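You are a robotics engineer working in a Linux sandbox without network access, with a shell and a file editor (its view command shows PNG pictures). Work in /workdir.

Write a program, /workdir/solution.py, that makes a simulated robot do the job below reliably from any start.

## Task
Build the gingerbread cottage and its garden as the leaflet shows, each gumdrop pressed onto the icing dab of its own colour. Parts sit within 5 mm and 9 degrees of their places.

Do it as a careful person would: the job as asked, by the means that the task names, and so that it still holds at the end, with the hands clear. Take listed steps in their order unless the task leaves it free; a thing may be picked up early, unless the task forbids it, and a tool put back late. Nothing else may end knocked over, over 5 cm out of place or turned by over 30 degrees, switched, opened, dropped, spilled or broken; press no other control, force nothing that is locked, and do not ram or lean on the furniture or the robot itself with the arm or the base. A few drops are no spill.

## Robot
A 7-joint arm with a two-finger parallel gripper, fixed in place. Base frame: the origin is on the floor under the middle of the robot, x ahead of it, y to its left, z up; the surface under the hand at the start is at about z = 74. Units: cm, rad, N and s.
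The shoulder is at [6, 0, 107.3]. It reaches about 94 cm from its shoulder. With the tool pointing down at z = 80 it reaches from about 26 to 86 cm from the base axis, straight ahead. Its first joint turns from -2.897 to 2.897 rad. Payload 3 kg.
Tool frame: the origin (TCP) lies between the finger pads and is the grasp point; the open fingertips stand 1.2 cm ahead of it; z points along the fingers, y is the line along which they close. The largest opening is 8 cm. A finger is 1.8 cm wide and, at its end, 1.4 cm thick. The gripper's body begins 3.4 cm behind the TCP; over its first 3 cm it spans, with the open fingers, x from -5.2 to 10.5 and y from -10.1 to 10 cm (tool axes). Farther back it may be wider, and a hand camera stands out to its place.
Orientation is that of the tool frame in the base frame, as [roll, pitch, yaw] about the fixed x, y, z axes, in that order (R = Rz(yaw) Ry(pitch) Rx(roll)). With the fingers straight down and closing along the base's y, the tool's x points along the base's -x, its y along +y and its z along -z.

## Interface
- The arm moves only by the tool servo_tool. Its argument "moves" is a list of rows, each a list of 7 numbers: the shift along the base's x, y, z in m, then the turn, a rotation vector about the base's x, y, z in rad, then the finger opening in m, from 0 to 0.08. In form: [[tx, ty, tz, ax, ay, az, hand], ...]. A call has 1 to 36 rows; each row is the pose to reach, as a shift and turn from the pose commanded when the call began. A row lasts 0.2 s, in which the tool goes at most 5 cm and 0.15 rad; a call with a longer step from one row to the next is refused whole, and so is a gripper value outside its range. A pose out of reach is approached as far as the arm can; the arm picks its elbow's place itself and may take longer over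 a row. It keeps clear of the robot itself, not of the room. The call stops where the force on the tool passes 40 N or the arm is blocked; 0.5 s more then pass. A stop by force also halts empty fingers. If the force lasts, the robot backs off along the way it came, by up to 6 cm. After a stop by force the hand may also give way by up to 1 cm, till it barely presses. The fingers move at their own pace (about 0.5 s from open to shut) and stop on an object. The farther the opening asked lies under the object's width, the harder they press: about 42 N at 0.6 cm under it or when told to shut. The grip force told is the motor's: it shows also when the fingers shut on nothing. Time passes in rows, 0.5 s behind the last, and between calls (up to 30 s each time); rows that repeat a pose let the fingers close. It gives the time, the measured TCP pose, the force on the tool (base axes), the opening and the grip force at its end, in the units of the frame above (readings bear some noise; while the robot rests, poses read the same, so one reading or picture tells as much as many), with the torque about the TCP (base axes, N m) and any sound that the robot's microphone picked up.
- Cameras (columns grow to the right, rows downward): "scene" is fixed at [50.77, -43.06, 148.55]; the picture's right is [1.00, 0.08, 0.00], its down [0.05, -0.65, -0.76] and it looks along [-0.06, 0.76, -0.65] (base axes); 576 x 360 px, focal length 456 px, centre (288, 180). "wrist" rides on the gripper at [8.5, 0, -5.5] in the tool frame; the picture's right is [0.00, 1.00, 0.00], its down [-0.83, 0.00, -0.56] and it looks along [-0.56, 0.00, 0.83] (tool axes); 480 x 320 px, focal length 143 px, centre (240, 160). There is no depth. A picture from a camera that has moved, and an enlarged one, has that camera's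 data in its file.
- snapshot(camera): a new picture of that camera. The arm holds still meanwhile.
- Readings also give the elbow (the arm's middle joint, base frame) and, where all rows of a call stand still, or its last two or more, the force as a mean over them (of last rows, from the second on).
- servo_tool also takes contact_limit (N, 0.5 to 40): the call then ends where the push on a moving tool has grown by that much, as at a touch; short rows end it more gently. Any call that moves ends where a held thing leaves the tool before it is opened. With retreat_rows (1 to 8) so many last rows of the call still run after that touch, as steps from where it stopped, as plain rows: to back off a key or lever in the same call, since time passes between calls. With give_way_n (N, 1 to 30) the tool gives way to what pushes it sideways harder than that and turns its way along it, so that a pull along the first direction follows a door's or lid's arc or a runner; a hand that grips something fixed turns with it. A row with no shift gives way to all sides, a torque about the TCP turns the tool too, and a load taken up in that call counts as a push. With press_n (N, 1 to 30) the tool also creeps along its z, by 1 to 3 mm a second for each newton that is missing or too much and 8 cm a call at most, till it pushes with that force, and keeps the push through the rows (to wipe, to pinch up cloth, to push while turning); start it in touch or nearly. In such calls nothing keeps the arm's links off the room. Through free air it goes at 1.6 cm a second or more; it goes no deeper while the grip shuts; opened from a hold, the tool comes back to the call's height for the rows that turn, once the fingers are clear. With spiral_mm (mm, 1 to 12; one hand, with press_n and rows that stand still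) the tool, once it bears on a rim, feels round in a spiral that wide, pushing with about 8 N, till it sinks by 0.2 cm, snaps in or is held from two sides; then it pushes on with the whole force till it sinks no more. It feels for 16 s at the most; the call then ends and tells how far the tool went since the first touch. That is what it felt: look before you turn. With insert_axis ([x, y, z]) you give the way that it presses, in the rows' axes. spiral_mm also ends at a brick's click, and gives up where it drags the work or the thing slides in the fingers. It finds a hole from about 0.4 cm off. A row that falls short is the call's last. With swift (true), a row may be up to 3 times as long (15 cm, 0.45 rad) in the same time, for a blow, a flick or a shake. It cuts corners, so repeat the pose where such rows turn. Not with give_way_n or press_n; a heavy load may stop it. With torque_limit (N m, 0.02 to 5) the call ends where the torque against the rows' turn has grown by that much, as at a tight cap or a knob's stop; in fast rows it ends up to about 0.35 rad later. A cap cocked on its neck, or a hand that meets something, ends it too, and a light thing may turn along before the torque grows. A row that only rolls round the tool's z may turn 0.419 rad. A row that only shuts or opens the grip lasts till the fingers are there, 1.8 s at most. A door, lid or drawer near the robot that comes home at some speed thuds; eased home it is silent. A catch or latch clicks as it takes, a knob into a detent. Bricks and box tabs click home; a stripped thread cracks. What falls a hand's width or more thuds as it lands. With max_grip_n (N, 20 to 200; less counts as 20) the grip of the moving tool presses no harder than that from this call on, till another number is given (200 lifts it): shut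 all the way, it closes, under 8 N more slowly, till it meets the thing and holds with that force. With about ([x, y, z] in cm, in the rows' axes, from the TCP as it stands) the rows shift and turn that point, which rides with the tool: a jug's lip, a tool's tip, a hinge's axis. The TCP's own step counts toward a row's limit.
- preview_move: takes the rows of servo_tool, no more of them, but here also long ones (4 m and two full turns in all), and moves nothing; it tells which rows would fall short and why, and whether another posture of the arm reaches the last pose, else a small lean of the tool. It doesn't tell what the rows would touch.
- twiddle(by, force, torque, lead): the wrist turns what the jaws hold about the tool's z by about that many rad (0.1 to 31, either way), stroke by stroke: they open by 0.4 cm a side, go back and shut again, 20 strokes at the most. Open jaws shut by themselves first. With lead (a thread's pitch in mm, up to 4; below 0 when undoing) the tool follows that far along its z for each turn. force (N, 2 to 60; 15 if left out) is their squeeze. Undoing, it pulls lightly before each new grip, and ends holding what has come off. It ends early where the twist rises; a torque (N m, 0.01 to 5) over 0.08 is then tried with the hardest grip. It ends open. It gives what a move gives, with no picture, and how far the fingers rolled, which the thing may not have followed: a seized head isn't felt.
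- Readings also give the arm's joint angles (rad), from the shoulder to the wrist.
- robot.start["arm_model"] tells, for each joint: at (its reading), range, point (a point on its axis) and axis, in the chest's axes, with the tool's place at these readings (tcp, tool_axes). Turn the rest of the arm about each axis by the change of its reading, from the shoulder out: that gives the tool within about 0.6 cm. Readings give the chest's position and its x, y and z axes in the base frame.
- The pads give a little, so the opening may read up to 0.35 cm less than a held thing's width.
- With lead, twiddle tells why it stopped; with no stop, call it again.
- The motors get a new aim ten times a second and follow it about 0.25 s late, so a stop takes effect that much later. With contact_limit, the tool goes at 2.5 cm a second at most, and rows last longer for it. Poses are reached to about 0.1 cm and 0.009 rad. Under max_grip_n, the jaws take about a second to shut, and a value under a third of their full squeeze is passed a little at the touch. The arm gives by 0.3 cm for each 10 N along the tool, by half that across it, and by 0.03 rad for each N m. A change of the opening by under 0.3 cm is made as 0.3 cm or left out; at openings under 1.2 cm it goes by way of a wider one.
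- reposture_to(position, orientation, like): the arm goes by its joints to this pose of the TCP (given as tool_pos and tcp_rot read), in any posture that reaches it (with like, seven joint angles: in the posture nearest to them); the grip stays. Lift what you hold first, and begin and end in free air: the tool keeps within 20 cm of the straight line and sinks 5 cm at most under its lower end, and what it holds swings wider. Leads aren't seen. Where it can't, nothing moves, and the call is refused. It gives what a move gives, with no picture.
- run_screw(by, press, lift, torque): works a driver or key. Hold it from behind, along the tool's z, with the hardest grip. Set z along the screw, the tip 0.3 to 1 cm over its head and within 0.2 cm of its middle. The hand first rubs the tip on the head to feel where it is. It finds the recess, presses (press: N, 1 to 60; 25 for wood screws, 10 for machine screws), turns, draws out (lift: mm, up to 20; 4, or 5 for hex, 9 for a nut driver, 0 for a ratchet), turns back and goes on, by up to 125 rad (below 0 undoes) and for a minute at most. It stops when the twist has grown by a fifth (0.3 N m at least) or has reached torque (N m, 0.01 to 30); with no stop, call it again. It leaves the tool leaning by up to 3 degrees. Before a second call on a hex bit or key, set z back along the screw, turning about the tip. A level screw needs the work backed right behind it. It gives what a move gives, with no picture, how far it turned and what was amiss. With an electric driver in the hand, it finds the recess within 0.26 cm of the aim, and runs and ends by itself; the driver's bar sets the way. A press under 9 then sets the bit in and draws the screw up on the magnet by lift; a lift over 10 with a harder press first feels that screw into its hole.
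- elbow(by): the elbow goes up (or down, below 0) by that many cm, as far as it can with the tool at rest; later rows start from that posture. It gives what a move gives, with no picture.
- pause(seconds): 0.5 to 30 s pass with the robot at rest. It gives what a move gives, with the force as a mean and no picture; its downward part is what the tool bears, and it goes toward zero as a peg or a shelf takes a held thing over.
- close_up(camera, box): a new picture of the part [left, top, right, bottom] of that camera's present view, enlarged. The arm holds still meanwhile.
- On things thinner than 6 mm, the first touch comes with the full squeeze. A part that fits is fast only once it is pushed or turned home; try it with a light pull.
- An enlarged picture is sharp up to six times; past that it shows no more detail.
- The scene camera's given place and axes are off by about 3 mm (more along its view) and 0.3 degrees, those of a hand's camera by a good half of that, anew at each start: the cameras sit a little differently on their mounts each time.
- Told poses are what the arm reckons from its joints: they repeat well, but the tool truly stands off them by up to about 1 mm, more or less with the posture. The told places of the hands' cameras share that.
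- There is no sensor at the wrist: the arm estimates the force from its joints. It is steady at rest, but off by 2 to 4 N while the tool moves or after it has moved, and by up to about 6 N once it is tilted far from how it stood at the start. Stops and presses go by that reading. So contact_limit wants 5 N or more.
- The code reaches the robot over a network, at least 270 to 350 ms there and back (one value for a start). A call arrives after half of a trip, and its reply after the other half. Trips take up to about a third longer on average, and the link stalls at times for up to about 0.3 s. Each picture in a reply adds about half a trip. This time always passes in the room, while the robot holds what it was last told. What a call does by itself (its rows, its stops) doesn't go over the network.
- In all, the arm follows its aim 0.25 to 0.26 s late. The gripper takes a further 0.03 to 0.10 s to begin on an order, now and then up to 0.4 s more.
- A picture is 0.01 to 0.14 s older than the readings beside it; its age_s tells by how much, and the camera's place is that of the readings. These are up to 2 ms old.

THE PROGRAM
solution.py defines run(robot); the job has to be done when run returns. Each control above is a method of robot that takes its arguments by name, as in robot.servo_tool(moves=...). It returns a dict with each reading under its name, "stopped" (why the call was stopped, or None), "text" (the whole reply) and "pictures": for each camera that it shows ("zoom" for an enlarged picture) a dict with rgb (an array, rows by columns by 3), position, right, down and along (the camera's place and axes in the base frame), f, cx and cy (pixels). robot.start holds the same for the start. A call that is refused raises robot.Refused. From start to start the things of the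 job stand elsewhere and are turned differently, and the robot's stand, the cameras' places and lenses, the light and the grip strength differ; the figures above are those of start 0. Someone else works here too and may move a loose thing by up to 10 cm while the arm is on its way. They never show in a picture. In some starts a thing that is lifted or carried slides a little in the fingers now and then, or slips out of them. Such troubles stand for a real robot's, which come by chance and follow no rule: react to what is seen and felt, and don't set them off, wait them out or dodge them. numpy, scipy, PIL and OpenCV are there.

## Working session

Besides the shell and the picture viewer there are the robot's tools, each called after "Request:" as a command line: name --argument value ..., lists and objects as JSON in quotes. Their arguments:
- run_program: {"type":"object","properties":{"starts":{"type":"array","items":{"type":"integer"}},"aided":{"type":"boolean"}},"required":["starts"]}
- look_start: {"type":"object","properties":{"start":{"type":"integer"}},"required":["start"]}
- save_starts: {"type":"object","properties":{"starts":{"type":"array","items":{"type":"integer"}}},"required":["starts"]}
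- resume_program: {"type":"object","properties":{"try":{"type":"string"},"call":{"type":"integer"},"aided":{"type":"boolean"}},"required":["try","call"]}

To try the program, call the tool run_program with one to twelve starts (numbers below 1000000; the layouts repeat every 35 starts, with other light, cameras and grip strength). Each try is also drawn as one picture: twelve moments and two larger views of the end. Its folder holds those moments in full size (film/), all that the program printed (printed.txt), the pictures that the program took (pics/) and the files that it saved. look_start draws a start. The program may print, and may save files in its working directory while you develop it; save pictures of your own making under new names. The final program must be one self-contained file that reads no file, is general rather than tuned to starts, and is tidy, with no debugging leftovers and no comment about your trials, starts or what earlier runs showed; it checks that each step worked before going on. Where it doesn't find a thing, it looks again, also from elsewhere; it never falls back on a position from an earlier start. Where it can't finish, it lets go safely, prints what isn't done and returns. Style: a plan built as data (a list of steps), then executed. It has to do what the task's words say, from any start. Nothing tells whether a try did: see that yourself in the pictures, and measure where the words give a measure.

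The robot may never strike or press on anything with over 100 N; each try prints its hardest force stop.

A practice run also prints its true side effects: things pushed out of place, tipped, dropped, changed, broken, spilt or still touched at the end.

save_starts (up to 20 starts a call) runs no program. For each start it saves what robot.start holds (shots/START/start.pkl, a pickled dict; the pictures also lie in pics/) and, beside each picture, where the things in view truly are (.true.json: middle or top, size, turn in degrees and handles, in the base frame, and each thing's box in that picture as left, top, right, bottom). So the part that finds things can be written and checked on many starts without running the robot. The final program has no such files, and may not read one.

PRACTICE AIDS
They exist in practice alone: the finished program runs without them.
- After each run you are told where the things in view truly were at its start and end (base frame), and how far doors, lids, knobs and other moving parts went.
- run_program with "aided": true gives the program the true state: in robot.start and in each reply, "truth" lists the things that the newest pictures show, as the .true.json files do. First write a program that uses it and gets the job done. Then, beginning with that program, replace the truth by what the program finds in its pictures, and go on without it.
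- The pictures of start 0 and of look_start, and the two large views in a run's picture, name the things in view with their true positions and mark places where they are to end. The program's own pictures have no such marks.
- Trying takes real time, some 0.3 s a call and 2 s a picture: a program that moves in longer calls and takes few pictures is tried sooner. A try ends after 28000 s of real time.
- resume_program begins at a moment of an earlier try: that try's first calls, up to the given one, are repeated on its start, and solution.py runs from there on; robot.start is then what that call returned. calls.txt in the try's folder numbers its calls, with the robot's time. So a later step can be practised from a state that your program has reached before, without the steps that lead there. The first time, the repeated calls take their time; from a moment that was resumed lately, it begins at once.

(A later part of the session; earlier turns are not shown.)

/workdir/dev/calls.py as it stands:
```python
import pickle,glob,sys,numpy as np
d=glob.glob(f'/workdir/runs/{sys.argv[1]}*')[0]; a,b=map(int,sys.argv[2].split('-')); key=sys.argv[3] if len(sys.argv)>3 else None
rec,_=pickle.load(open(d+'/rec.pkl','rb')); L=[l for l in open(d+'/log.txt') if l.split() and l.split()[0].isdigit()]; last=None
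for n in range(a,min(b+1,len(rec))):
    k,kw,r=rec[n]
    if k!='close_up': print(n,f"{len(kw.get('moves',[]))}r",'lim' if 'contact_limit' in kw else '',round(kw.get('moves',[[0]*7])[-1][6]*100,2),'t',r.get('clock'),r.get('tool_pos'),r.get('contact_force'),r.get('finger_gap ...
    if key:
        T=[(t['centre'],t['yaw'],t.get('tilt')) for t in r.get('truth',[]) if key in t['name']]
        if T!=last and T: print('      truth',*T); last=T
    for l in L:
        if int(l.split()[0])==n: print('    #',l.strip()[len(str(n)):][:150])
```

```bash
cd /workdir; cat src/d_scene.py; cat src/a_core.py
```

```text
# ------------------------------------------------------------------ what is where

FULL_TURN = np.arange(45) * 2 * np.pi / 45
# how a thing is searched for: its yaws, pixels per cm, and the slack of its fit (shifts and turns, in its own axes)
SEARCH = {
    "board": (FULL_TURN, 1.6, [0.5, 0.5, 0.02, 0.001, 0.001, 0.04]),
    "rack": (FULL_TURN, 2.0, [0.5, 0.5, 0.02, 0.001, 0.001, 0.04]),
    "roof": (FULL_TURN[:23], 3.0, [0.5, 0.5, 0.2, 0.02, 0.02, 0.05]),
    "wafer": (FULL_TURN[:23], 3.5, [0.5, 0.5, 0.3, 0.001, 0.03, 0.05]),
    "gumdrop": ([0.0], 5.0, [0.5, 0.5, 0.3, 0.001, 0.001, 0.001]),
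}
LEVELS = {"board": TABLE + 2, "rack": TABLE}
IN_RACK = [0.4, 0.2, 0.03, 0.03, 0.004, 0.008]


class Thing:
    """A thing with its pose, which rides with its carrier: the rack that it stands in, or the board."""

    def __init__(self, name, carrier=None, local=None):
        self.name, self.kind, self.shape = name, name.split()[-1], SHAPES[name]
        self.carrier, self.local = carrier, local
        self.on_edge = any(name == part for content in RACKS.values() for part, _ in content)
        self.step = None  # the one that has placed it

    @property
    def T(self):
        if self.carrier is None:
            return self.local
        return None if self.carrier.T is None else self.carrier.T @ self.local

    @T.setter
    def T(self, T):
        self.local = T if self.carrier is None else inv(self.carrier.T) @ T

    @property
    def cloud(self):
        return apply(self.T, self.shape.cloud)


def box_round(point, half, height=0.0):
    return point + np.array(list(itertools.product((-half, half), (-half, half), (-height, height))))


def clearance(tool, boxes, cloud):
    """How far each of the boxes, given in the tool's frame, is from the cloud and the table."""
    local = apply(inv(tool), cloud)
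    local = local[((local > boxes[:, 0::2].min(0) - 3) & (local < boxes[:, 1::2].max(0) + 3)).all(1), None]
    beyond = np.maximum(boxes[:, 0::2] - local, local - boxes[:, 1::2])
    distance = np.linalg.norm(np.maximum(beyond, 0), axis=2) + np.minimum(beyond.max(2), 0)
    lowest = np.minimum(boxes[:, 0::2] * tool[2, :3], boxes[:, 1::2] * tool[2, :3]).sum(1) + tool[2, 3]
    return np.minimum(distance.min(0, initial=3.0), lowest - TABLE)


class Scene:
    """Knows the things on the table, finds them and moves the hand about between them."""

    def __init__(self, robot):
        self.arm = Arm(robot)
        self.camera = Camera(self.arm)
        self.board, self.leaflet = Thing("board"), Thing("leaflet")
        self.things = [self.board, self.leaflet]
        for name, content in RACKS.items():
            rack = Thing(name)
            self.things += [rack] + [Thing(part, rack, shift(0, y, 0.8)) for part, y in content]
        self.things += [Thing(name) for name in ("roof", "roof", "wafer", *(colour + " gumdrop" for colour in DABS))]
        self.held, self.hold = None, np.eye(4)

    def others(self, *without):
        return [thing for thing in self.things if thing.T is not None and thing is not self.held and thing not in without]

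    def obstacles(self, *without):
        return np.concatenate([np.zeros((0, 3))] + [thing.cloud for thing in self.others(*without)])

    def blockers(self, thing):
        """The prisms that may hide a part of the thing from the camera."""
        near = self.arm.aim[:3, 3] if thing is self.held else thing.T[:3, 3]
        prisms = [prism for other in self.others(thing) if np.linalg.norm((other.T[:3, 3] - near)[:2]) < 28
                  for prism in other.shape.placed(other.T) if prism.high - prism.low > 0.02]
        if self.held not in (None, thing):
            prisms += self.held.shape.placed(self.arm.aim @ self.hold)
        return prisms

    def boxes(self):
        """The hand with what it holds."""
        boxes = hand_boxes(self.arm.gap)
        if self.held:
            cloud = apply(self.hold, self.held.shape.cloud)
            boxes = np.r_[boxes, [np.c_[cloud.min(0), cloud.max(0)].ravel()]]
        return boxes

    def route(self, goal):
        """Poses up, across and down to the goal, high enough to pass over everything and within reach."""
        arm, cloud, boxes, routes = self.arm, self.obstacles(), self.boxes(), []
        joints = arm.solve(goal)
        for rise, inward in itertools.product(np.arange(0, 41, 2), (0, 4, 9)):
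            height = min(arm.aim[2, 3], goal[2, 3]) + rise
            start, end = (shift(z=max(0, height - T[2, 3])) @ T for T in (arm.aim, goal))
            way = arm.arc(start, end, joints, inward)
            if rise == 40 or all(clearance(T, boxes, cloud).min() > 2.5 for T in [start, way[-1], *way]):
                routes.append(arm.line(arm.aim, start, 2.5) + [start] + way + arm.line(end, goal, 2.5))
                if all(arm.solve(T) is not None for T in way[1:-1:2]):
                    return routes[-1]
                if len(routes) == 6:
                    break
        return routes[0]

    def untwist(self):
        """Goes by the joints to a plain posture higher up, if one of the ways there keeps clear of everything."""
        arm, cloud, boxes, options = self.arm, self.obstacles(), self.boxes(), []
        upright = shift(*arm.aim[:3, 3]) @ hand_down(arm.stance(arm.aim)[2])
        for height, T in itertools.product((25, 32, 39), (arm.aim, upright)):
            T = shift(z=max(0, TABLE + height - T[2, 3])) @ T
            joints = arm.solve(T)
            if joints is not None and abs(joints[2]) < 0.4 and abs(joints[4]) < 1.0:
                way = [arm.forward(arm.joints + share * (joints - arm.joints))[0] for share in np.linspace(0, 1, 25)]
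                options.append((min(clearance(tool, boxes, cloud).min() for tool in way), T, joints))
        room, T, joints = max(options, key=lambda option: option[0], default=(0, None, None))
        self.note("untwist", room, arm.joints, joints)
        if room > 1.5:
            with contextlib.suppress(arm.robot.Refused):
                arm.reposture(T, joints)

    def travel(self, goal):
        arm, stop = self.arm, None
        for _ in range(3):
            if stop or (arm.twisted() and not self.held):
                arm.move(shift(z=np.clip(TABLE + 20 - arm.aim[2, 3], 0, 6)) @ arm.aim, step=2.0)
                self.untwist()
            stop = arm.follow(self.route(goal))
            if stop != "fell short":
                break
            self.note("short", arm.joints, (arm.tool - goal)[:3, 3])
        if stop:
            raise Trouble(f"the arm was stopped on its way ({stop})")

    def viewpoints(self, point, height, slant=0.0, facing=None):
        """Poses from which the camera looks at the point, the handiest first, each from another side."""
        arm, cloud, boxes, found = self.arm, self.obstacles(), self.boxes(), []
        headings = arm.azimuth(point) + np.arange(4) * np.pi / 2 if facing is None else facing
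        for heading in headings:
            for tilt, more, extra in ((-0.3, 0, 0), (-0.3, 0, 6), (0, 0.3, 0), (0.2, 0.5, 0), (-0.6, -0.3, 0), (0, 0.4, 8)):
                eye = point + (height + extra) * (UP - np.tan(slant + more) * rot(z=heading)[:3, 0])
                T = shift(*eye) @ hand_down(heading, tilt + 0.7 * slant) @ shift(*-MOUNT[:3, 3])
                q = arm.solve(T)
                if slant + more < 1 and q is not None and q[3] > 1.0 and clearance(T, boxes, cloud).min() > 2.5:
                    found.append((abs(q[6] - arm.joints[6]) + 5 * abs(more) + 0.1 * extra, T))
                    break
        return [T for _, T in sorted(found, key=lambda pair: pair[0])]

    def spot(self, thing, view, near, radius):
        """Searches the picture for the thing, with all that it carries. Returns a score and the pose."""
        yaws, scale, _ = SEARCH[thing.kind]
        prisms = thing.shape.prisms + [prism for other in self.things if other.carrier is thing and other is not self.held
                                       for prism in other.shape.placed(other.local)]
        taken = [(other.T, other.shape.high[:2] + min(thing.shape.high[:2]) / 2) for other in self.others(thing)
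                 if other.kind in ("board", "rack") or other.name == thing.name]
        return search(view, prisms, np.r_[near[:2], LEVELS.get(thing.kind, TABLE)], radius, yaws, scale, taken)

    def refit(self, thing, views, reach, slack=None, enough=0.5):
        """Fits the thing's pose to the pictures. Returns whether it is there."""
        slack = SEARCH[thing.kind][2] if slack is None else slack
        T = shift(*thing.T[:2, 3], LEVELS[thing.kind]) @ rot(z=yaw_of(thing.T)) if thing.kind in LEVELS else thing.T
        T, share = fit(views, thing.shape, T, slack, reach, self.blockers(thing))
        self.note("refit", thing.name, share, (inv(thing.T) @ T)[:3, 3], rotvec(inv(thing.T) @ T))
        if share > enough:
            thing.T = T
        return share > enough

    def turn_right_way(self, rack, view):
        """A rack looks the same either way round, so the outlines of the biscuits in it decide."""
        def agreement(T):
            rack.T = T
            return sum(fit([view], part.shape, part.T, IN_RACK, 0.5, self.blockers(part))[1]
                       for part in self.others() if part.carrier is rack)

        rack.T = max((rack.T, rack.T @ rot(z=np.pi)), key=agreement)

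    def sweep(self, azimuth, offsets):
        """Pictures from high up, at these angles round the shoulder."""
        for offset in offsets:
            point = self.arm.polar(azimuth + offset, 60, TABLE)
            self.travel(shift(*point + 42 * UP) @ hand_down(azimuth + offset + np.pi / 2, -0.3) @ shift(*-MOUNT[:3, 3]))
            yield self.camera.shoot(apply(shift(*point) @ rot(z=azimuth + offset), box_round(0, 1) * [32, 20, 0]))

    def survey(self):
        """Finds the board, where the fixed camera points or else anywhere in reach, and then all the rest."""
        arm, fixed = self.arm, self.arm.robot.start["pictures"]["scene"]
        focus = np.array(fixed["position"]) + np.array(fixed["along"]) * (TABLE - fixed["position"][2]) / fixed["along"][2]
        arm.move(shift(z=max(0, TABLE + 32 - arm.aim[2, 3])) @ arm.aim)
        for view in self.sweep(arm.azimuth(focus), (0, -0.4, 0.4, 0.8, -0.8, -1.2)):
            palest = view.rgb.min(2)
            self.camera.balance(view, view.rgb[palest >= np.percentile(palest, 97)])
            score, T = self.spot(self.board, view, view.eye, 26)
            if score > 0.33:
                self.board.T = T
                if self.refit(self.board, [view], 1.0):
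                    break
        else:
            raise Trouble("the cake board isn't in sight")
        icing = apply(self.board.T, np.mgrid[-13:13.1, -10:10.1, 0:1].reshape(3, -1).T)
        self.camera.balance(view, view.sample(view.project(icing)[None])[0])
        calibrated, views = self.camera.calibrate(), []
        for view in self.sweep(arm.azimuth(self.board.T[:3, 3]), (-0.7, -0.35, 0, 0.35, 0.7)):
            views.append(view)
            calibrated = calibrated or self.camera.calibrate()
        self.find_leaflet()
        for thing in self.things[2:]:
            if thing.carrier is None:
                score, T = max((self.spot(thing, view, view.eye, 32) for view in views), key=lambda pair: pair[0])
                thing.T = T if score > 0.4 else None
                self.note("survey", thing.name, score, T[:3, 3])

    def find_leaflet(self):
        """The leaflet stands behind the board and is only in the way; its foot tells where."""
        arm, middle = self.arm, self.board.T[:3, 3]
        azimuth = arm.azimuth(middle)
        near = arm.polar(azimuth, arm.radius(middle) + 24, TABLE)
        self.travel(shift(*arm.polar(azimuth, arm.radius(middle) - 5, TABLE + 36)) @ hand_down(azimuth, -0.1))
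        view = self.camera.shoot(box_round(near, 34))
        foot = Prism("paper", rectangle(-21, 21, 0, 4), -0.3, 0, self.leaflet.shape.prisms[0].frame)
        score, T = search(view, [foot], near, 12, azimuth - np.pi / 2 + np.arange(-5, 6) * 0.14, 1.5)
        self.note("leaflet", score, T[:3, 3], self.camera.white, self.camera.amend[:3, 3])
        if score > 0.25:
            self.leaflet.T = T
            self.refit(self.leaflet, [view], 2.0, [2, 2, 0.05, 0.003, 0.003, 0.1])

    def locate(self, thing):
        """Finds a thing on the table afresh: where it last was, from two sides, then all over. Returns the picture."""
        for wide in (False, True):
            if wide:
                views = self.sweep(self.arm.azimuth(self.board.T[:3, 3]), (0.9, 0.55, 0.2, -0.15, -0.5, -0.85))
                score, T = max((self.spot(thing, view, view.eye, 34) for view in views), key=lambda pair: pair[0])
                thing.T = T if score > 0.3 else None
            if thing.T is None:
                continue
            near, size = thing.T[:3, 3], max(thing.shape.high[:2])
            for viewpoint in self.viewpoints(near, 22 + size)[:2]:
                self.travel(viewpoint)
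                view = self.camera.shoot(box_round(near, 8 + size / 2))
                score, T = self.spot(thing, view, near, 12)
                self.note("spot", thing.name, score, T[:3, 3] - near)
                if score > 0.4:
                    thing.T = T
                    if self.refit(thing, [view], 0.7):
                        if thing.kind == "rack":
                            self.turn_right_way(thing, view)
                        return view
        raise Trouble(f"the {thing.name} isn't in sight")

    def examine(self, thing):
        """Measures a part that should stand in its rack or on the board, a biscuit by its face. Returns the picture."""
        middle, expected, blockers = apply(thing.T, thing.shape.middle), thing.T, self.blockers(thing)
        marks = apply(expected, thing.shape.marks[:, 0] + 0.1 * unit(thing.shape.marks[:, 2:].sum(1)))

        def hidden(T):
            return np.any([prism.hides((T @ MOUNT)[:3, 3], marks) for prism in blockers], 0).mean().round(1)

        if thing.on_edge:
            viewpoints = self.viewpoints(middle, 19, 0.65, yaw_of(expected) + np.pi / 2 + np.array([0, np.pi, 0.5, np.pi - 0.5]))
            slack, starts = [0.5, 0.1, 0.4, 0.04, 0.08, 0.03], [shift(), shift(z=1), shift(1.3), shift(-1.3)]
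            starts += [shift(-2 * tilt, 0, 0.5) @ rot(y=tilt) for tilt in (0.2, -0.2, 0.4, -0.4)]
        else:
            viewpoints = self.viewpoints(middle, 19, 0.65) if thing.kind == "gumdrop" else self.viewpoints(middle, 22)
            slack, starts = [0.6, 0.6, 0.15, 0.03, 0.05, 0.08], [shift(), shift(1.2), shift(-1.2), shift(y=1.2), shift(y=-1.2)]
        for viewpoint in sorted(viewpoints, key=hidden)[:2]:
            self.travel(viewpoint)
            view = self.camera.shoot(np.r_[thing.cloud, box_round(middle, 5, 3)])
            self.refit(thing.carrier, [view], 0.4, [0.1, 0.1, 0.02, 0.001, 0.001, 0.003])
            blockers, best = self.blockers(thing), (None, 0.6)
            for start in starts:
                best = max(best, fit([view], thing.shape, thing.T @ start, slack, 0.9, blockers), key=lambda pair: pair[1])
                if best[1] > 0.8:
                    break
            if best[0] is not None:
                self.note("examine", best[1], (inv(thing.T) @ best[0])[:3, 3], rotvec(inv(thing.T) @ best[0]))
                thing.T = best[0]
                return view
        raise Trouble(f"the {thing.name} isn't where it should be")
import contextlib
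import itertools
from collections import namedtuple

import cv2
import numpy as np
from scipy import ndimage
from scipy.spatial import cKDTree
from scipy.spatial.transform import Rotation

TABLE = 74.0
UP = np.array([0.0, 0.0, 1.0])


class Trouble(Exception):
    """Something didn't go as it should."""


# ------------------------------------------------------------------ poses (4 x 4, cm)

def pose(at=(0, 0, 0), turn=(0, 0, 0)):
    T = np.eye(4)
    T[:3, :3] = cv2.Rodrigues(np.array(turn, float))[0]
    T[:3, 3] = at
    return T


def shift(x=0.0, y=0.0, z=0.0):
    return pose((x, y, z))


def rot(x=0.0, y=0.0, z=0.0):
    return pose(turn=(x, y, z))


def inv(T):
    U = np.eye(4)
    U[:3, :3] = T[:3, :3].T
    U[:3, 3] = -T[:3, :3].T @ T[:3, 3]
    return U


def apply(T, points):
    return np.asarray(points, float) @ T[:3, :3].T + T[:3, 3]


def rotvec(T):
    return Rotation.from_matrix(T[:3, :3]).as_rotvec()


def yaw_of(T):
    return np.arctan2(T[1, 0], T[0, 0])


def wrap(angle):
    return (angle + np.pi) % (2 * np.pi) - np.pi


def unit(v):
    return v / np.maximum(np.linalg.norm(v, axis=-1, keepdims=True), 1e-9)


def lean(tool):
    """How far the fingers point away from straight down."""
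    return np.arctan2(np.hypot(*tool[:2, 2]), -tool[2, 2])


def hand_down(heading, tilt=0.0):
    """Fingers down, the camera looking along heading; tilt swings the fingers that way."""
    return rot(z=heading) @ rot(y=np.pi - tilt)


# ------------------------------------------------------------------ the arm

class Arm:
    """Kinematics and motion. Keeps the commanded pose, from which the rows count."""

    def __init__(self, robot):
        self.robot = robot
        start, model = robot.start, robot.start["arm_model"]
        chest = shift(*start["chest position"])
        chest[:3, :3] = np.array(start["chest axes"]).T
        self.points = apply(chest, model["point"])
        self.axes = unit(np.array(model["axis"]) @ chest[:3, :3].T)
        self.zero = np.array(model["at"])
        self.limits = np.array(model["range"])
        self.shoulder = self.points[0]
        self.read(start)
        self.home = self.tool.copy()
        self.aim = self.tool.copy()
        self.opening = 8.0
        self.heard = ""
        self.trust = 0.0

    def read(self, reply):
        self.reply = reply
        self.tool = shift(*reply["tool_pos"])
        self.tool[:3, :3] = Rotation.from_euler("xyz", reply["tcp_rot"]).as_matrix()
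        self.joints = np.array(reply["joint angles"])
        self.force = np.array(reply["contact_force"])
        self.gap, self.grip_force = reply["finger_gap"], reply["finger_force"]

    def rebase(self, seen):
        """Brings the commanded pose in line with the finer pose that comes with a picture."""
        position = self.trust * self.aim[:3, 3] + (1 - self.trust) * seen[:3, 3]
        self.aim = seen.copy()
        self.aim[:3, 3] = position
        self.trust = 0.4

    def azimuth(self, point):
        return np.arctan2(point[1] - self.shoulder[1], point[0] - self.shoulder[0])

    def radius(self, point):
        return np.hypot(*(point[:2] - self.shoulder[:2]))

    def polar(self, azimuth, radius, z):
        return np.array([*(self.shoulder[:2] + radius * np.array([np.cos(azimuth), np.sin(azimuth)])), z])

    def forward(self, q):
        """The tool's pose, the joints' points and their axes at the angles q."""
        T, points, axes = np.eye(4), [], []
        for point, axis, angle in zip(self.points, self.axes, q - self.zero):
            points.append(apply(T, point))
            axes.append(T[:3, :3] @ axis)
            step = pose(turn=axis * angle)
            step[:3, 3] = point - step[:3, :3] @ point
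            T = T @ step
        return T @ self.home, np.array(points), np.array(axes)

    def solve(self, T, margin=0.12):
        """Elbow-up joint angles for the pose T, or None if it needs a joint within margin of its stop or a stretched arm."""
        azimuth = self.azimuth(T[:3, 3])
        middle = self.limits[6].mean()
        roll = middle + wrap(azimuth - np.arctan2(-T[0, 1], T[1, 1]) - middle)
        q = np.array([azimuth, 0.5, 0.0, 1.6, 0.0, 1.0, roll])
        low, high = self.limits[:, 0] + margin, self.limits[:, 1] - margin
        low[3] = 0.53 + margin
        for _ in range(40):
            now, points, axes = self.forward(q)
            error = np.r_[T[:3, 3] - now[:3, 3], 30 * rotvec(T @ inv(now))]
            if np.abs(error).max() < 0.05:
                q[6] = middle + wrap(q[6] - middle)
                return q if low[6] < q[6] < high[6] else None
            J = np.c_[np.cross(axes, now[:3, 3] - points), 30 * axes].T
            step = J.T @ np.linalg.solve(J @ J.T + 2 * np.eye(6), error)
            q += step * min(1, 0.5 / np.abs(step).max())
            q[:6] = np.clip(q[:6], low[:6], high[:6])
        return None

    def line(self, start, end, step=4.0, swing=0.13):
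        """Poses along the straight way from start to end."""
        way, turn = end[:3, 3] - start[:3, 3], rotvec(end @ inv(start))
        count = int(max(1, np.ceil(np.linalg.norm(way) / step), np.ceil(np.linalg.norm(turn) / swing)))
        poses = []
        for share in np.arange(1, count + 1) / count:
            T = pose(turn=turn * share) @ start
            T[:3, 3] = start[:3, 3] + way * share
            poses.append(T)
        return poses

    def arc(self, start, end, joints, inward):
        """Poses round the shoulder from start to end, rolling the way that leads to the joint angles."""
        (a, lean_a, heading_a), (b, lean_b, heading_b) = (self.stance(T) for T in (start, end))
        b[0] = a[0] + wrap(b[0] - a[0])
        likely = b[0] - a[0] - (0 if joints is None else joints[6] - self.joints[6])
        spin = likely + wrap(heading_b - heading_a - likely)
        length = np.linalg.norm((b - a) * [max(a[1], b[1]), 1, 1]) + 3 * inward
        turning = abs(spin) + np.linalg.norm(lean_b - lean_a) + abs(b[0] - a[0] - spin) * max(lean(start), lean(end))
        count = int(np.ceil(max(length / 3.6, turning / 0.125)))
        poses = []
        for share in [*(np.arange(count) + 0.5) / max(count, 1), 1]:
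            azimuth, radius, z = a + (b - a) * share
            tip = rot(z=azimuth)[:3, :3] @ (lean_a + (lean_b - lean_a) * share)
            at = self.polar(azimuth, radius - inward * np.sin(np.pi * share), z)
            poses.append(pose(at, tip) @ hand_down(heading_a + spin * share))
        return poses

    def stance(self, T):
        """A pose as its azimuth, radius and height, the turn that tips it (in axes that turn with the azimuth), its heading."""
        tip = unit(np.cross(-UP, T[:3, 2])) * lean(T)
        azimuth = self.azimuth(T[:3, 3])
        return (np.array([azimuth, self.radius(T[:3, 3]), T[2, 3]]), rot(z=-azimuth)[:3, :3] @ tip,
                yaw_of(pose(turn=-tip) @ T) + np.pi)

    def follow(self, poses, **options):
        """Sends the poses as rows. Returns why the arm stopped, or None."""
        poses = list(poses)
        while poses:
            rows = []
            while poses and len(rows) < 36:
                turn = rotvec(poses[0] @ inv(self.aim))
                if rows and np.linalg.norm(turn) > 2.9:
                    break
                last = poses.pop(0)
                rows.append([*(last[:3, 3] - self.aim[:3, 3]) / 100, *turn, self.opening / 100])
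            self.read(self.robot.servo_tool(moves=[[float(v) for v in row] for row in rows], **options))
            self.heard += "".join(line for line in self.reply["text"].splitlines() if "heard" in line)
            astray = np.linalg.norm(self.tool[:3, 3] - last[:3, 3]) > 1.0 + 0.08 * np.linalg.norm(self.force)
            if self.reply["stopped"] or astray:
                self.aim, self.trust = self.tool.copy(), 0.0
                if "left the tool" in str(self.reply["stopped"]):
                    raise Trouble("something has slipped out of the fingers")
                return self.reply["stopped"] or "fell short"
            if np.abs(last - self.aim).max() > 2:
                self.trust = 0.0
            self.aim = last
        return None

    def move(self, *ends, step=4.0, swing=0.13, **options):
        poses = [self.aim]
        for end in ends:
            poses += self.line(poses[-1], end, step, swing)
        return self.follow(poses[1:], **options)

    def twisted(self):
        """Whether the elbow has wandered off sideways or the wrist has flipped over."""
        return abs(self.joints[2]) > 0.6 or abs(self.joints[4]) > 1.3

    def reposture(self, T, joints):
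        angles = Rotation.from_matrix(T[:3, :3]).as_euler("xyz")
        self.read(self.robot.reposture_to(position=T[:3, 3].tolist(), orientation=angles.tolist(), like=joints.tolist()))
        self.aim, self.trust = self.tool.copy(), 0.0

    def jaws(self, opening):
        self.opening = opening
        self.follow([self.aim])
        return self.gap
```

```bash
cd /workdir; cat runs/189_start192/log.txt | cut -c1-200 | grep -n -i -E "fence|pointed|crash|wafer" | head -70; cat dev/x_all.py
```

```text
8:17 survey wafer 0.704 [75.89 9.218 74.0]
121:283 spot wafer 0.727 [0.143 0.143 0.0]
122:283 refit wafer 0.948 [-0.003 0.1 -0.002] [-0.0 -0.006 -0.007]
123:283 choose wafer 0.079 [0.0 -0.0 1.65] -0.0 1.0
125:289 refit wafer 0.938 [-0.329 -0.097 -0.071] [0.0 -0.006 -0.004]
126:289 refit wafer 0.875 [-0.025 0.001 -0.043] [-0.0 0.004 0.0]
129:294 SOUND heard: crash
153:346 choose pointed tree 0.0 [0.0 -0.0 8.5] -0.0 1.0
154:350 refit pointed tree 0.964 [-0.195 -0.088 0.001] [-0.006 -0.0 0.012]
158:361 refit pointed tree 0.964 [-0.01 -0.015 -0.004] [0.001 0.001 0.013]
162:372 refit pointed tree 0.973 [-0.017 -0.017 -0.0] [0.0 -0.0 0.011]
166:383 refit pointed tree 0.955 [-0.047 0.041 0.0] [-0.001 -0.0 0.01]
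172:392 choose fence 1.418 [1.63 -0.0 3.27] -0.435 0.9
173:396 refit fence 0.838 [-0.442 -0.083 0.001] [-0.014 -0.0 -0.008]
177:407 refit fence 0.878 [-0.718 0.032 0.012] [0.016 0.0 0.003]
178:410 SOUND heard: crash
183:417 choose fence 1.005 [0.0 -0.0 3.3] -0.0 1.0
184:421 refit fence 0.718 [0.292 -0.063 0.004] [-0.018 0.001 0.0]
188:432 refit fence 0.731 [0.047 -0.069 0.007] [-0.011 0.001 -0.002]
192:443 refit fence 0.718 [0.025 0.044 0.007] [0.006 0.001 -0.004]
196:454 refit fence 0.744 [-0.074 0.039 0.005] [0.005 0.0 0.003]

def _run(robot):
    b=Builder(robot); arm=b.arm; b.survey(); seen=[]; used=[]; line=''
    for step in PLAN[:13]:
        thing=next(t for t in b.things if t.name==step.part and t not in used); used.append(thing)
        line+=' | '+thing.name[:5]; arm.heard=''; n=0
        try:
            ov=b.locate(thing.carrier or thing)
            choice=b.choose(thing,step,[])
            if choice is None: continue
            G,turn,_=choice; thing.T=thing.T@turn
            for n in range(REPS if thing.on_edge else 1):
                b.size_up(thing,G,ov); b.close_on(thing,G)
                for n in range(1,1 if thing.on_edge else 6):
                    arm.jaws(GRIPS[thing.name].opening); arm.jaws(GRIPS[thing.name].squeeze)
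                    if 'crash' in arm.heard: raise Trouble('x')
                f=arm.grip_force; b.let_go()
            line+=f' ok{f}'
        except Trouble as e:
            line+=f" X{n+1}" if 'crash' in arm.heard else f' ?{n+1} {str(e)[-14:]}'; b.held=None; arm.jaws(GRIPS[thing.name].opening); arm.move(shift(z=4)@arm.aim,step=1.2)
    print(line)
```

```bash
cd /workdir; sed -n 150,200p runs/189_start192/log.txt | cut -c1-160; cat runs/189_start192/printed.txt | cut -c1-600; python3 dev/calls.py 189_start192 403-411 fence | cut -c1-260
```

```text
342 off [-0.043 0.031 0.026] [-0.0 -0.001 0.003]
346 spot small rack 0.617 [-0.25 -0.5 -0.004]
346 refit small rack 0.888 [-0.007 -0.006 0.005] [0.0 0.0 -0.002]
346 choose pointed tree 0.0 [0.0 -0.0 8.5] -0.0 1.0
350 refit pointed tree 0.964 [-0.195 -0.088 0.001] [-0.006 -0.0 0.012]
353 wedged 0.59 8.2
354 gripped 0.59 8.3
355 off [0.007 -0.045 0.037] [-0.001 0.002 0.001]
361 refit pointed tree 0.964 [-0.01 -0.015 -0.004] [0.001 0.001 0.013]
364 wedged 0.59 7.7
365 gripped 0.59 7.5
366 off [-0.031 -0.009 0.019] [0.001 -0.001 0.001]
372 refit pointed tree 0.973 [-0.017 -0.017 -0.0] [0.0 -0.0 0.011]
375 wedged 0.59 8.4
376 gripped 0.59 7.7
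377 off [-0.006 0.034 0.023] [0.001 0.002 -0.001]
383 refit pointed tree 0.955 [-0.047 0.041 0.0] [-0.001 -0.0 0.01]
386 wedged 0.59 8.3
387 gripped 0.59 8.3
388 off [-0.004 -0.018 -0.02] [-0.001 -0.002 0.001]
392 spot small rack 0.598 [-0.25 -0.25 -0.005]
392 refit small rack 0.868 [0.105 -0.049 0.005] [0.0 0.0 -0.016]
392 choose fence 1.418 [1.63 -0.0 3.27] -0.435 0.9
396 refit fence 0.838 [-0.442 -0.083 0.001] [-0.014 -0.0 -0.008]
399 wedged 0.59 8.5
400 gripped 0.59 8.4
401 off [-0.033 -0.005 0.029] [0.001 -0.006 0.003]
407 refit fence 0.878 [-0.718 0.032 0.012] [0.016 0.0 0.003]
410 SOUND heard: crash
410 wedged 0.66 38.8
411 gripped 0.66 38.1
417 spot small rack 0.534 [0.0 0.0 -0.005]
417 refit small rack 0.894 [-0.162 0.045 0.005] [-0.0 0.0 0.028]
417 choose fence 1.005 [0.0 -0.0 3.3] -0.0 1.0
421 refit fence 0.718 [0.292 -0.063 0.004] [-0.018 0.001 0.0]
424 wedged 0.59 8.6
425 gripped 0.59 8.6
426 off [0.022 0.01 0.021] [0.0 -0.001 -0.003]
432 refit fence 0.731 [0.047 -0.069 0.007] [-0.011 0.001 -0.002]
435 wedged 0.59 8.4
436 gripped 0.59 7.9
437 off [-0.016 0.063 -0.028] [0.0 0.005 -0.006]
443 refit fence 0.718 [0.025 0.044 0.007] [0.006 0.001 -0.004]
446 wedged 0.59 8.6
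447 gripped 0.59 8.7
448 off [-0.011 0.007 0.061] [-0.0 0.003 0.005]
454 refit fence 0.744 [-0.074 0.039 0.005] [0.005 0.0 0.003]
457 wedged 0.59 8.5
458 gripped 0.59 8.6
459 off [0.055 -0.034 -0.068] [-0.001 -0.006 0.0]
463 spot red gumdrop 0.784 [0.0 0.1 0.0]
 | wall ok9.2 | wall ok8.9 | windo ok8.3 | doorw ok8.3 | door ok6.9 | roof ok12.9 | roof ?1 has been moved | wafer X2 | forke ok8.1 | point ok8.3 | fence X2 | fence ok8.6 | red g ok12.2
403 4r  1.5 t 652.1 [67.57, 31.25, 82.1] [-1.0, 0.3, 0.0] 1.49 0.0
      truth ([66.9, 35.9, 76.9], 48.0, 0) ([69.1, 33.0, 76.9], 49.0, 0)
404 1r  0.0 t 653.1 [67.58, 31.27, 82.09] [-0.9, 0.2, 0.1] 0.0 32.6
405 1r  1.5 t 654.3 [67.58, 31.27, 82.09] [-1.1, 0.3, 0.0] 1.49 0.0
406 5r  1.5 t 656.1 [67.63, 31.2, 81.56] [-1.4, 0.3, 0.6] 1.49 0.0
    #  refit fence 0.878 [-0.718 0.032 0.012] [0.016 0.0 0.003]
408 2r  1.5 t 657.9 [68.01, 31.75, 80.15] [-0.8, 0.8, 0.2] 1.49 0.2
409 5r lim 1.5 t 659.7 [68.0, 31.77, 78.13] [-0.7, 1.0, 0.0] 1.49 0.0
410 1r  0.49 t 660.9 [68.0, 31.78, 78.14] [-0.2, 1.0, -0.4] 0.66 38.8
      truth ([66.9, 35.9, 76.9], 48.0, 0) ([-133.9, -2156.7, -5997.9], 47.0, 1)
    #  SOUND heard: crash
    #  wedged 0.66 38.8
411 6r  0.49 t 662.9 [68.01, 31.75, 78.12] [-1.6, 0.8, -0.4] 0.66 38.1
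    #  gripped 0.66 38.1
```

```bash
cd /workdir; python3 dev/calls.py 189_start192 392-408 fence | grep -E "truth|^[0-9]" | cut -c1-160; sed -n 1,177p src/b_shapes.py
```

```text
      truth ([66.9, 35.9, 76.9], 49.0, 0) ([69.1, 33.0, 76.9], 48.0, 0)
393 1r  0.0 t 635.5 [68.63, 35.86, 97.09] [-0.1, 0.5, -0.9] 0.0 32.5
394 1r  1.5 t 636.5 [68.63, 35.86, 97.09] [-0.1, 0.5, -1.0] 1.49 0.0
395 23r  1.5 t 642.0 [67.36, 30.86, 81.56] [-0.7, 1.5, 0.5] 1.49 0.0
397 2r  1.5 t 643.7 [67.59, 31.26, 80.12] [-0.7, 0.7, -0.2] 1.49 0.1
398 5r lim 1.5 t 645.5 [67.61, 31.23, 78.09] [-0.7, -0.5, -0.1] 1.49 0.1
399 1r  0.49 t 646.7 [67.61, 31.24, 78.11] [-0.5, -0.6, -0.2] 0.59 8.5
      truth ([67.2, 35.9, 76.9], 45.0, 0) ([69.2, 32.9, 76.9], 45.0, 0)
400 6r  0.49 t 648.7 [67.62, 31.23, 78.14] [-0.8, 1.2, -0.4] 0.59 8.4
      truth ([66.9, 35.9, 76.9], 48.0, 0) ([69.1, 33.0, 76.9], 49.0, 0)
402 1r  1.5 t 650.5 [67.61, 31.24, 78.13] [-0.6, 0.9, -0.4] 1.49 0.0
403 4r  1.5 t 652.1 [67.57, 31.25, 82.1] [-1.0, 0.3, 0.0] 1.49 0.0
404 1r  0.0 t 653.1 [67.58, 31.27, 82.09] [-0.9, 0.2, 0.1] 0.0 32.6
405 1r  1.5 t 654.3 [67.58, 31.27, 82.09] [-1.1, 0.3, 0.0] 1.49 0.0
406 5r  1.5 t 656.1 [67.63, 31.2, 81.56] [-1.4, 0.3, 0.6] 1.49 0.0
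408 2r  1.5 t 657.9 [68.01, 31.75, 80.15] [-0.8, 0.8, 0.2] 1.49 0.2


# ------------------------------------------------------------------ shapes

class Prism:
    """An outline in the x-y plane of `frame`, drawn out along its z from low to high."""

    def __init__(self, colour, outline, low, high, frame=np.eye(4)):
        outline = np.array(outline, float)
        ahead = np.roll(outline, -1, 0)
        if (outline[:, 0] * ahead[:, 1] - outline[:, 1] * ahead[:, 0]).sum() < 0:
            outline = outline[::-1]
        self.colour, self.outline, self.low, self.high, self.frame = colour, outline, low, high, frame
        self.sides = np.roll(outline, -1, 0) - outline
        self.rings = apply(frame, [[[x, y, z] for x, y in outline] for z in (low, high)])

    def placed(self, T):
        return Prism(self.colour, self.outline, self.low, self.high, T @ self.frame)

    def edges(self, pitch):
        """Points along the edges, each with the edge's direction and its two faces' normals."""
        normals = unit(np.c_[self.sides[:, 1], -self.sides[:, 0], np.zeros(len(self.sides))]) @ self.frame[:3, :3].T
        axis, rows = self.frame[:3, 2], []
        for k, normal in enumerate(normals):
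            (a, b), (c, d) = self.rings[:, k], self.rings[:, (k + 1) % len(normals)]
            for start, end, other in ((a, c, -axis), (b, d, axis), (a, b, normals[k - 1])):
                length = np.linalg.norm(end - start)
                if length > 0.22:
                    count = max(1, round(length / pitch))
                    for share in (np.arange(count) + 1) / (count + 1):
                        rows.append([start + share * (end - start), (end - start) / length, normal, other])
        return np.reshape(rows, (-1, 4, 3))

    def cloud(self, pitch=0.7):
        """Points over both ends and the edges, for clearances."""
        low, high = self.outline.min(0), self.outline.max(0)
        grid = np.mgrid[low[0] + 0.2:high[0]:1.5 * pitch, low[1] + 0.2:high[1]:1.5 * pitch].reshape(2, -1).T
        grid = grid[self.contains(grid)]
        ends = [apply(self.frame, np.c_[grid, np.full(len(grid), z)]) for z in (self.low, self.high)]
        return np.concatenate([*self.rings, self.edges(pitch)[:, 0], *ends])

    def crossings(self, a, b):
        way, to = (b - a)[:, None], self.outline[None] - a[:, None]
        det = way[..., 0] * self.sides[:, 1] - way[..., 1] * self.sides[:, 0] + 1e-12
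        t = (to[..., 0] * self.sides[:, 1] - to[..., 1] * self.sides[:, 0]) / det
        s = (to[..., 0] * way[..., 1] - to[..., 1] * way[..., 0]) / det
        return ((t >= 0) & (t < 1) & (s >= 0) & (s < 1)).sum(1)

    def contains(self, points):
        return self.crossings(points, points + [313.7, 171.3]) % 2 == 1

    def hides(self, eye, points):
        """Which of the points can't be seen from eye because of this prism."""
        back = inv(self.frame)
        eye, way = apply(back, eye), apply(back, points) - apply(back, eye)
        ends = (np.array([[self.low], [self.high]]) - eye[2]) / (way[:, 2] + 1e-12)
        near, far = np.maximum(ends.min(0), 0), np.minimum(ends.max(0), 1)
        a, b = (eye[:2] + way[:, :2] * np.clip(t, 0, 1)[:, None] for t in (near, far))
        return (near < far) & ((self.crossings(a, b) > 0) | self.contains(a))


class Shape:
    """Prisms, the first one lowest, and marks: points on edges that show in a picture."""

    def __init__(self, prisms, marks=None, pitch=0.3):
        self.prisms = prisms
        marks = marks or [(prism.colour, prism.edges(pitch)) for prism in prisms]
        self.marks = np.concatenate([rows for _, rows in marks])
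        self.colours = np.concatenate([[colour] * len(rows) for colour, rows in marks])
        self.cloud = np.concatenate([prism.cloud() for prism in prisms])
        self.low, self.high = self.cloud.min(0), self.cloud.max(0)
        self.middle = (self.low + self.high) / 2

    def placed(self, T):
        return [prism.placed(T) for prism in self.prisms]


def rectangle(x0, x1, y0, y1):
    return [(x0, y0), (x1, y0), (x1, y1), (x0, y1)]


def block(colour, x0, x1, y0, y1, z0, z1):
    return Prism(colour, rectangle(x0, x1, y0, y1), z0, z1)


def circle(radius, x=0.0, y=0.0, count=16):
    angles = np.arange(count) * 2 * np.pi / count
    return np.c_[x + radius * np.cos(angles), y + radius * np.sin(angles)]


def plate(colour, half):
    """An upright biscuit, given by the right half of its outline, with its foot's middle at the origin."""
    outline = half + [(-x, z) for x, z in half[::-1] if x]
    return Shape([Prism(colour, outline, -0.3, 0.3, rot(x=np.pi / 2))], pitch=0.2)


def notch(x, mouth, floor):
    lip = mouth + np.sign(floor - mouth) * 0.28
    return [(x - 0.53, mouth), (x - 0.34, lip), (x - 0.34, floor), (x + 0.34, floor), (x + 0.34, lip), (x + 0.53, mouth)]


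def gumdrop(colour):
    """A stack of discs; its marks lie on the smooth skin, with normals a little to either side."""
    profile = np.array([(1.02, 0), (1.01, 0.4), (1.0, 0.8), (0.98, 1.25), (0.88, 1.54), (0.7, 1.78), (0.37, 1.92), (0, 1.95)])
    discs = [Prism(colour, circle(r1), z0, z1) for (_, z0), (r1, z1) in zip(profile[:-2], profile[1:])]
    rows = []
    for k, (radius, z) in enumerate(profile[:-1]):
        below = np.array([0, -1.0]) if k == 0 else unit((profile[k] - profile[k - 1])[::-1] * [1, -1])
        above = unit((profile[k + 1] - profile[k])[::-1] * [1, -1])
        for angle in np.arange(32) * np.pi / 16:
            turn, side = rot(z=angle)[:3, :3], np.pi / 32
            rows.append(np.array([[radius, 0, z], [0, 1, 0], [below[0], 0, below[1]], [above[0], 0, above[1]]]) @ turn.T)
            middle, along = (profile[k] + profile[k + 1]) / 2, unit(profile[k + 1] - profile[k])
            rows.append(np.array([[middle[0], 0, middle[1]], [along[0], 0, along[1]],
                                  [above[0], -side, above[1]], [above[0], side, above[1]]]) @ turn.T)
    return Shape(discs, [(colour, np.array(rows))])


def rim(prism, pitch, side):
    """Marks round the prism's top that count as an outline from anywhere above; side is -1 round a hole."""
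    rows = prism.edges(pitch)
    rows = rows[rows[:, 3, 2] > 0.5]
    rows[:, 2] = 0.01 * side * rows[:, 2] - UP
    return rows


def board():
    """The cake board, with the middle of its iced top at the origin."""
    slots = [block("dark", x - a, x + a, y - b, y + b, -0.01, 0) for x, y, a, b in SLOTS]
    dabs = [Prism(colour, circle(1.21, x, y, 24), 0, 0.2) for colour, (x, y) in DABS.items()]
    marks = [("white", rim(slot, 0.3, -1)) for slot in slots] + [(dab.colour, dab.edges(0.4)) for dab in dabs]
    marks.append(("foil", rim(block("foil", -14.48, 14.48, -11.98, 11.98, -1.21, -1.2), 1.2, 1)))
    return Shape([block("white", -14, 14, -11.5, 11.5, -2, -0.01)] + slots + dabs, marks)


SLOTS = [(-8.7, 3.5, 0.33, 6.46), (-0.3, 3.5, 0.33, 6.46), (-6.1, -3.4, 0.33, 1.26),
         (9.0, 5.5, 1.46, 0.33), (-10.0, -9.5, 3.06, 0.33), (1.2, -9.5, 3.06, 0.33)]
DABS = {"red": (2.5, -5.2), "yellow": (7.0, -3.0), "green": (7.5, -8.0), "purple": (11.6, -5.2)}
GABLE = notch(4.2, 0, 3.1) + [(5.8, 0), (5.8, 2.8), (6.67, 3.35), (7.78, 4.62), (7.22, 5.1), (6.56, 4.48), (0.2, 9.8)]
BOUGHS = [(1.4, 1.2), (3.2, 1.2), (1.8, 3.4), (2.6, 3.4), (1.35, 5.4), (1.9, 5.4)]
SHAPES = {
    "board": board(),
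    "wall": plate("biscuit", [(6.4, 0), (6.4, 6.9)] + notch(4.8, 6.9, 3.9)[::-1]),
    "window gable": plate("biscuit", GABLE),
    "doorway gable": plate("biscuit", [(0, 4.3), (0.92, 3.92), (1.3, 3.0), (1.3, 0)] + GABLE),
    "door": plate("red", [(1.2, 0), (1.2, 3.9), (1.11, 4.36), (0.85, 4.75), (0.46, 5.01), (0, 5.1)]),
    "forked tree": plate("fir", [(1.4, 0)] + [(x, z + 1) for x, z in BOUGHS] + [(0.95, 8)] + notch(0, 8, 4.4)[:2:-1]),
    "pointed tree": plate("fir", notch(0, 0, 3.6)[3:] + [(1.4, 0)] + BOUGHS + [(0, 8.6)]),
    "fence": plate("biscuit", [(3, 0), (3, 3.4), (2.25, 4.2), (1.5, 3.4), (0.75, 4.2), (0, 3.4)]),
    "roof": Shape([block("biscuit", -4.15, 4.15, -6.4, 6.4, 0, 0.6)]
                  + [block("pink", -0.83, 0.83, y - 0.83, y + 0.83, 0.6, 2.0) for y in (-4, 0, 4)]),
    "wafer": Shape([Prism("wafer", circle(0.7), -6, 6, shift(z=0.7) @ rot(y=np.pi / 2))]),
    "big rack": Shape([block("dark", -6.45, 6.45, -8.0, 8.0, 0, 2.0)]),
    "small rack": Shape([block("dark", -3.7, 3.7, -8.9, 8.9, 0, 2.0)]),
    "leaflet": Shape([Prism("paper", rectangle(-21, 21, 0, 29.7), -0.3, 0, rot(x=1.09))], pitch=1.0),
    **{colour + " gumdrop": gumdrop(colour) for colour in DABS},
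}
RACKS = {
    "big rack": [("wall", -5.7), ("wall", -1.9), ("window gable", 1.9), ("doorway gable", 5.7)],
    "small rack": [("forked tree", -7.2), ("pointed tree", -3.6), ("door", 0), ("fence", 3.6), ("fence", 7.2)],
}


def hand_boxes(gap):
    """The hand as boxes (x0, x1, y0, y1, z0, z1) in the tool's frame: fingers first."""
    finger = [(0.9, 0, 1.4, -0.7, 1.2), (1.0, 0.7, 1.8, -1.3, -0.7), (1.0, 1.0, 2.2, -1.9, -1.3), (1.1, 1.1, 2.6, -3.4, -1.9)]
    boxes = [(-x, x, *sorted((side * (gap / 2 + a), side * (gap / 2 + b))), z0, z1)
             for x, a, b, z0, z1 in finger for side in (-1, 1)]
    return np.array(boxes + [(-2.0, 2.0, -10.1, 10.1, -6.0, -3.4), (-3.0, 3.0, -10.3, 10.3, -11, -6.0),
                             (-5.3, -2.0, -2.5, 2.5, -7.0, -3.4), (6.8, 10.7, -1.6, 1.6, -9.5, -4.6),
                             (2.0, 7.0, -1.0, 1.0, -9.5, -6.5), (-6.0, 6.0, -6.0, 6.0, -28, -10.5)])


def pads(gap):
    """The two dark finger pads in the tool's frame."""
    outline = [(-0.9, -0.6), (0.9, -0.6), (0.9, 0.88), (0.58, 1.2), (-0.58, 1.2), (-0.9, 0.88)]
    return Shape([Prism("dark", outline, low, low + 0.95, rot(x=np.pi / 2)) for low in (gap / 2, -gap / 2 - 0.95)], pitch=0.15)
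```

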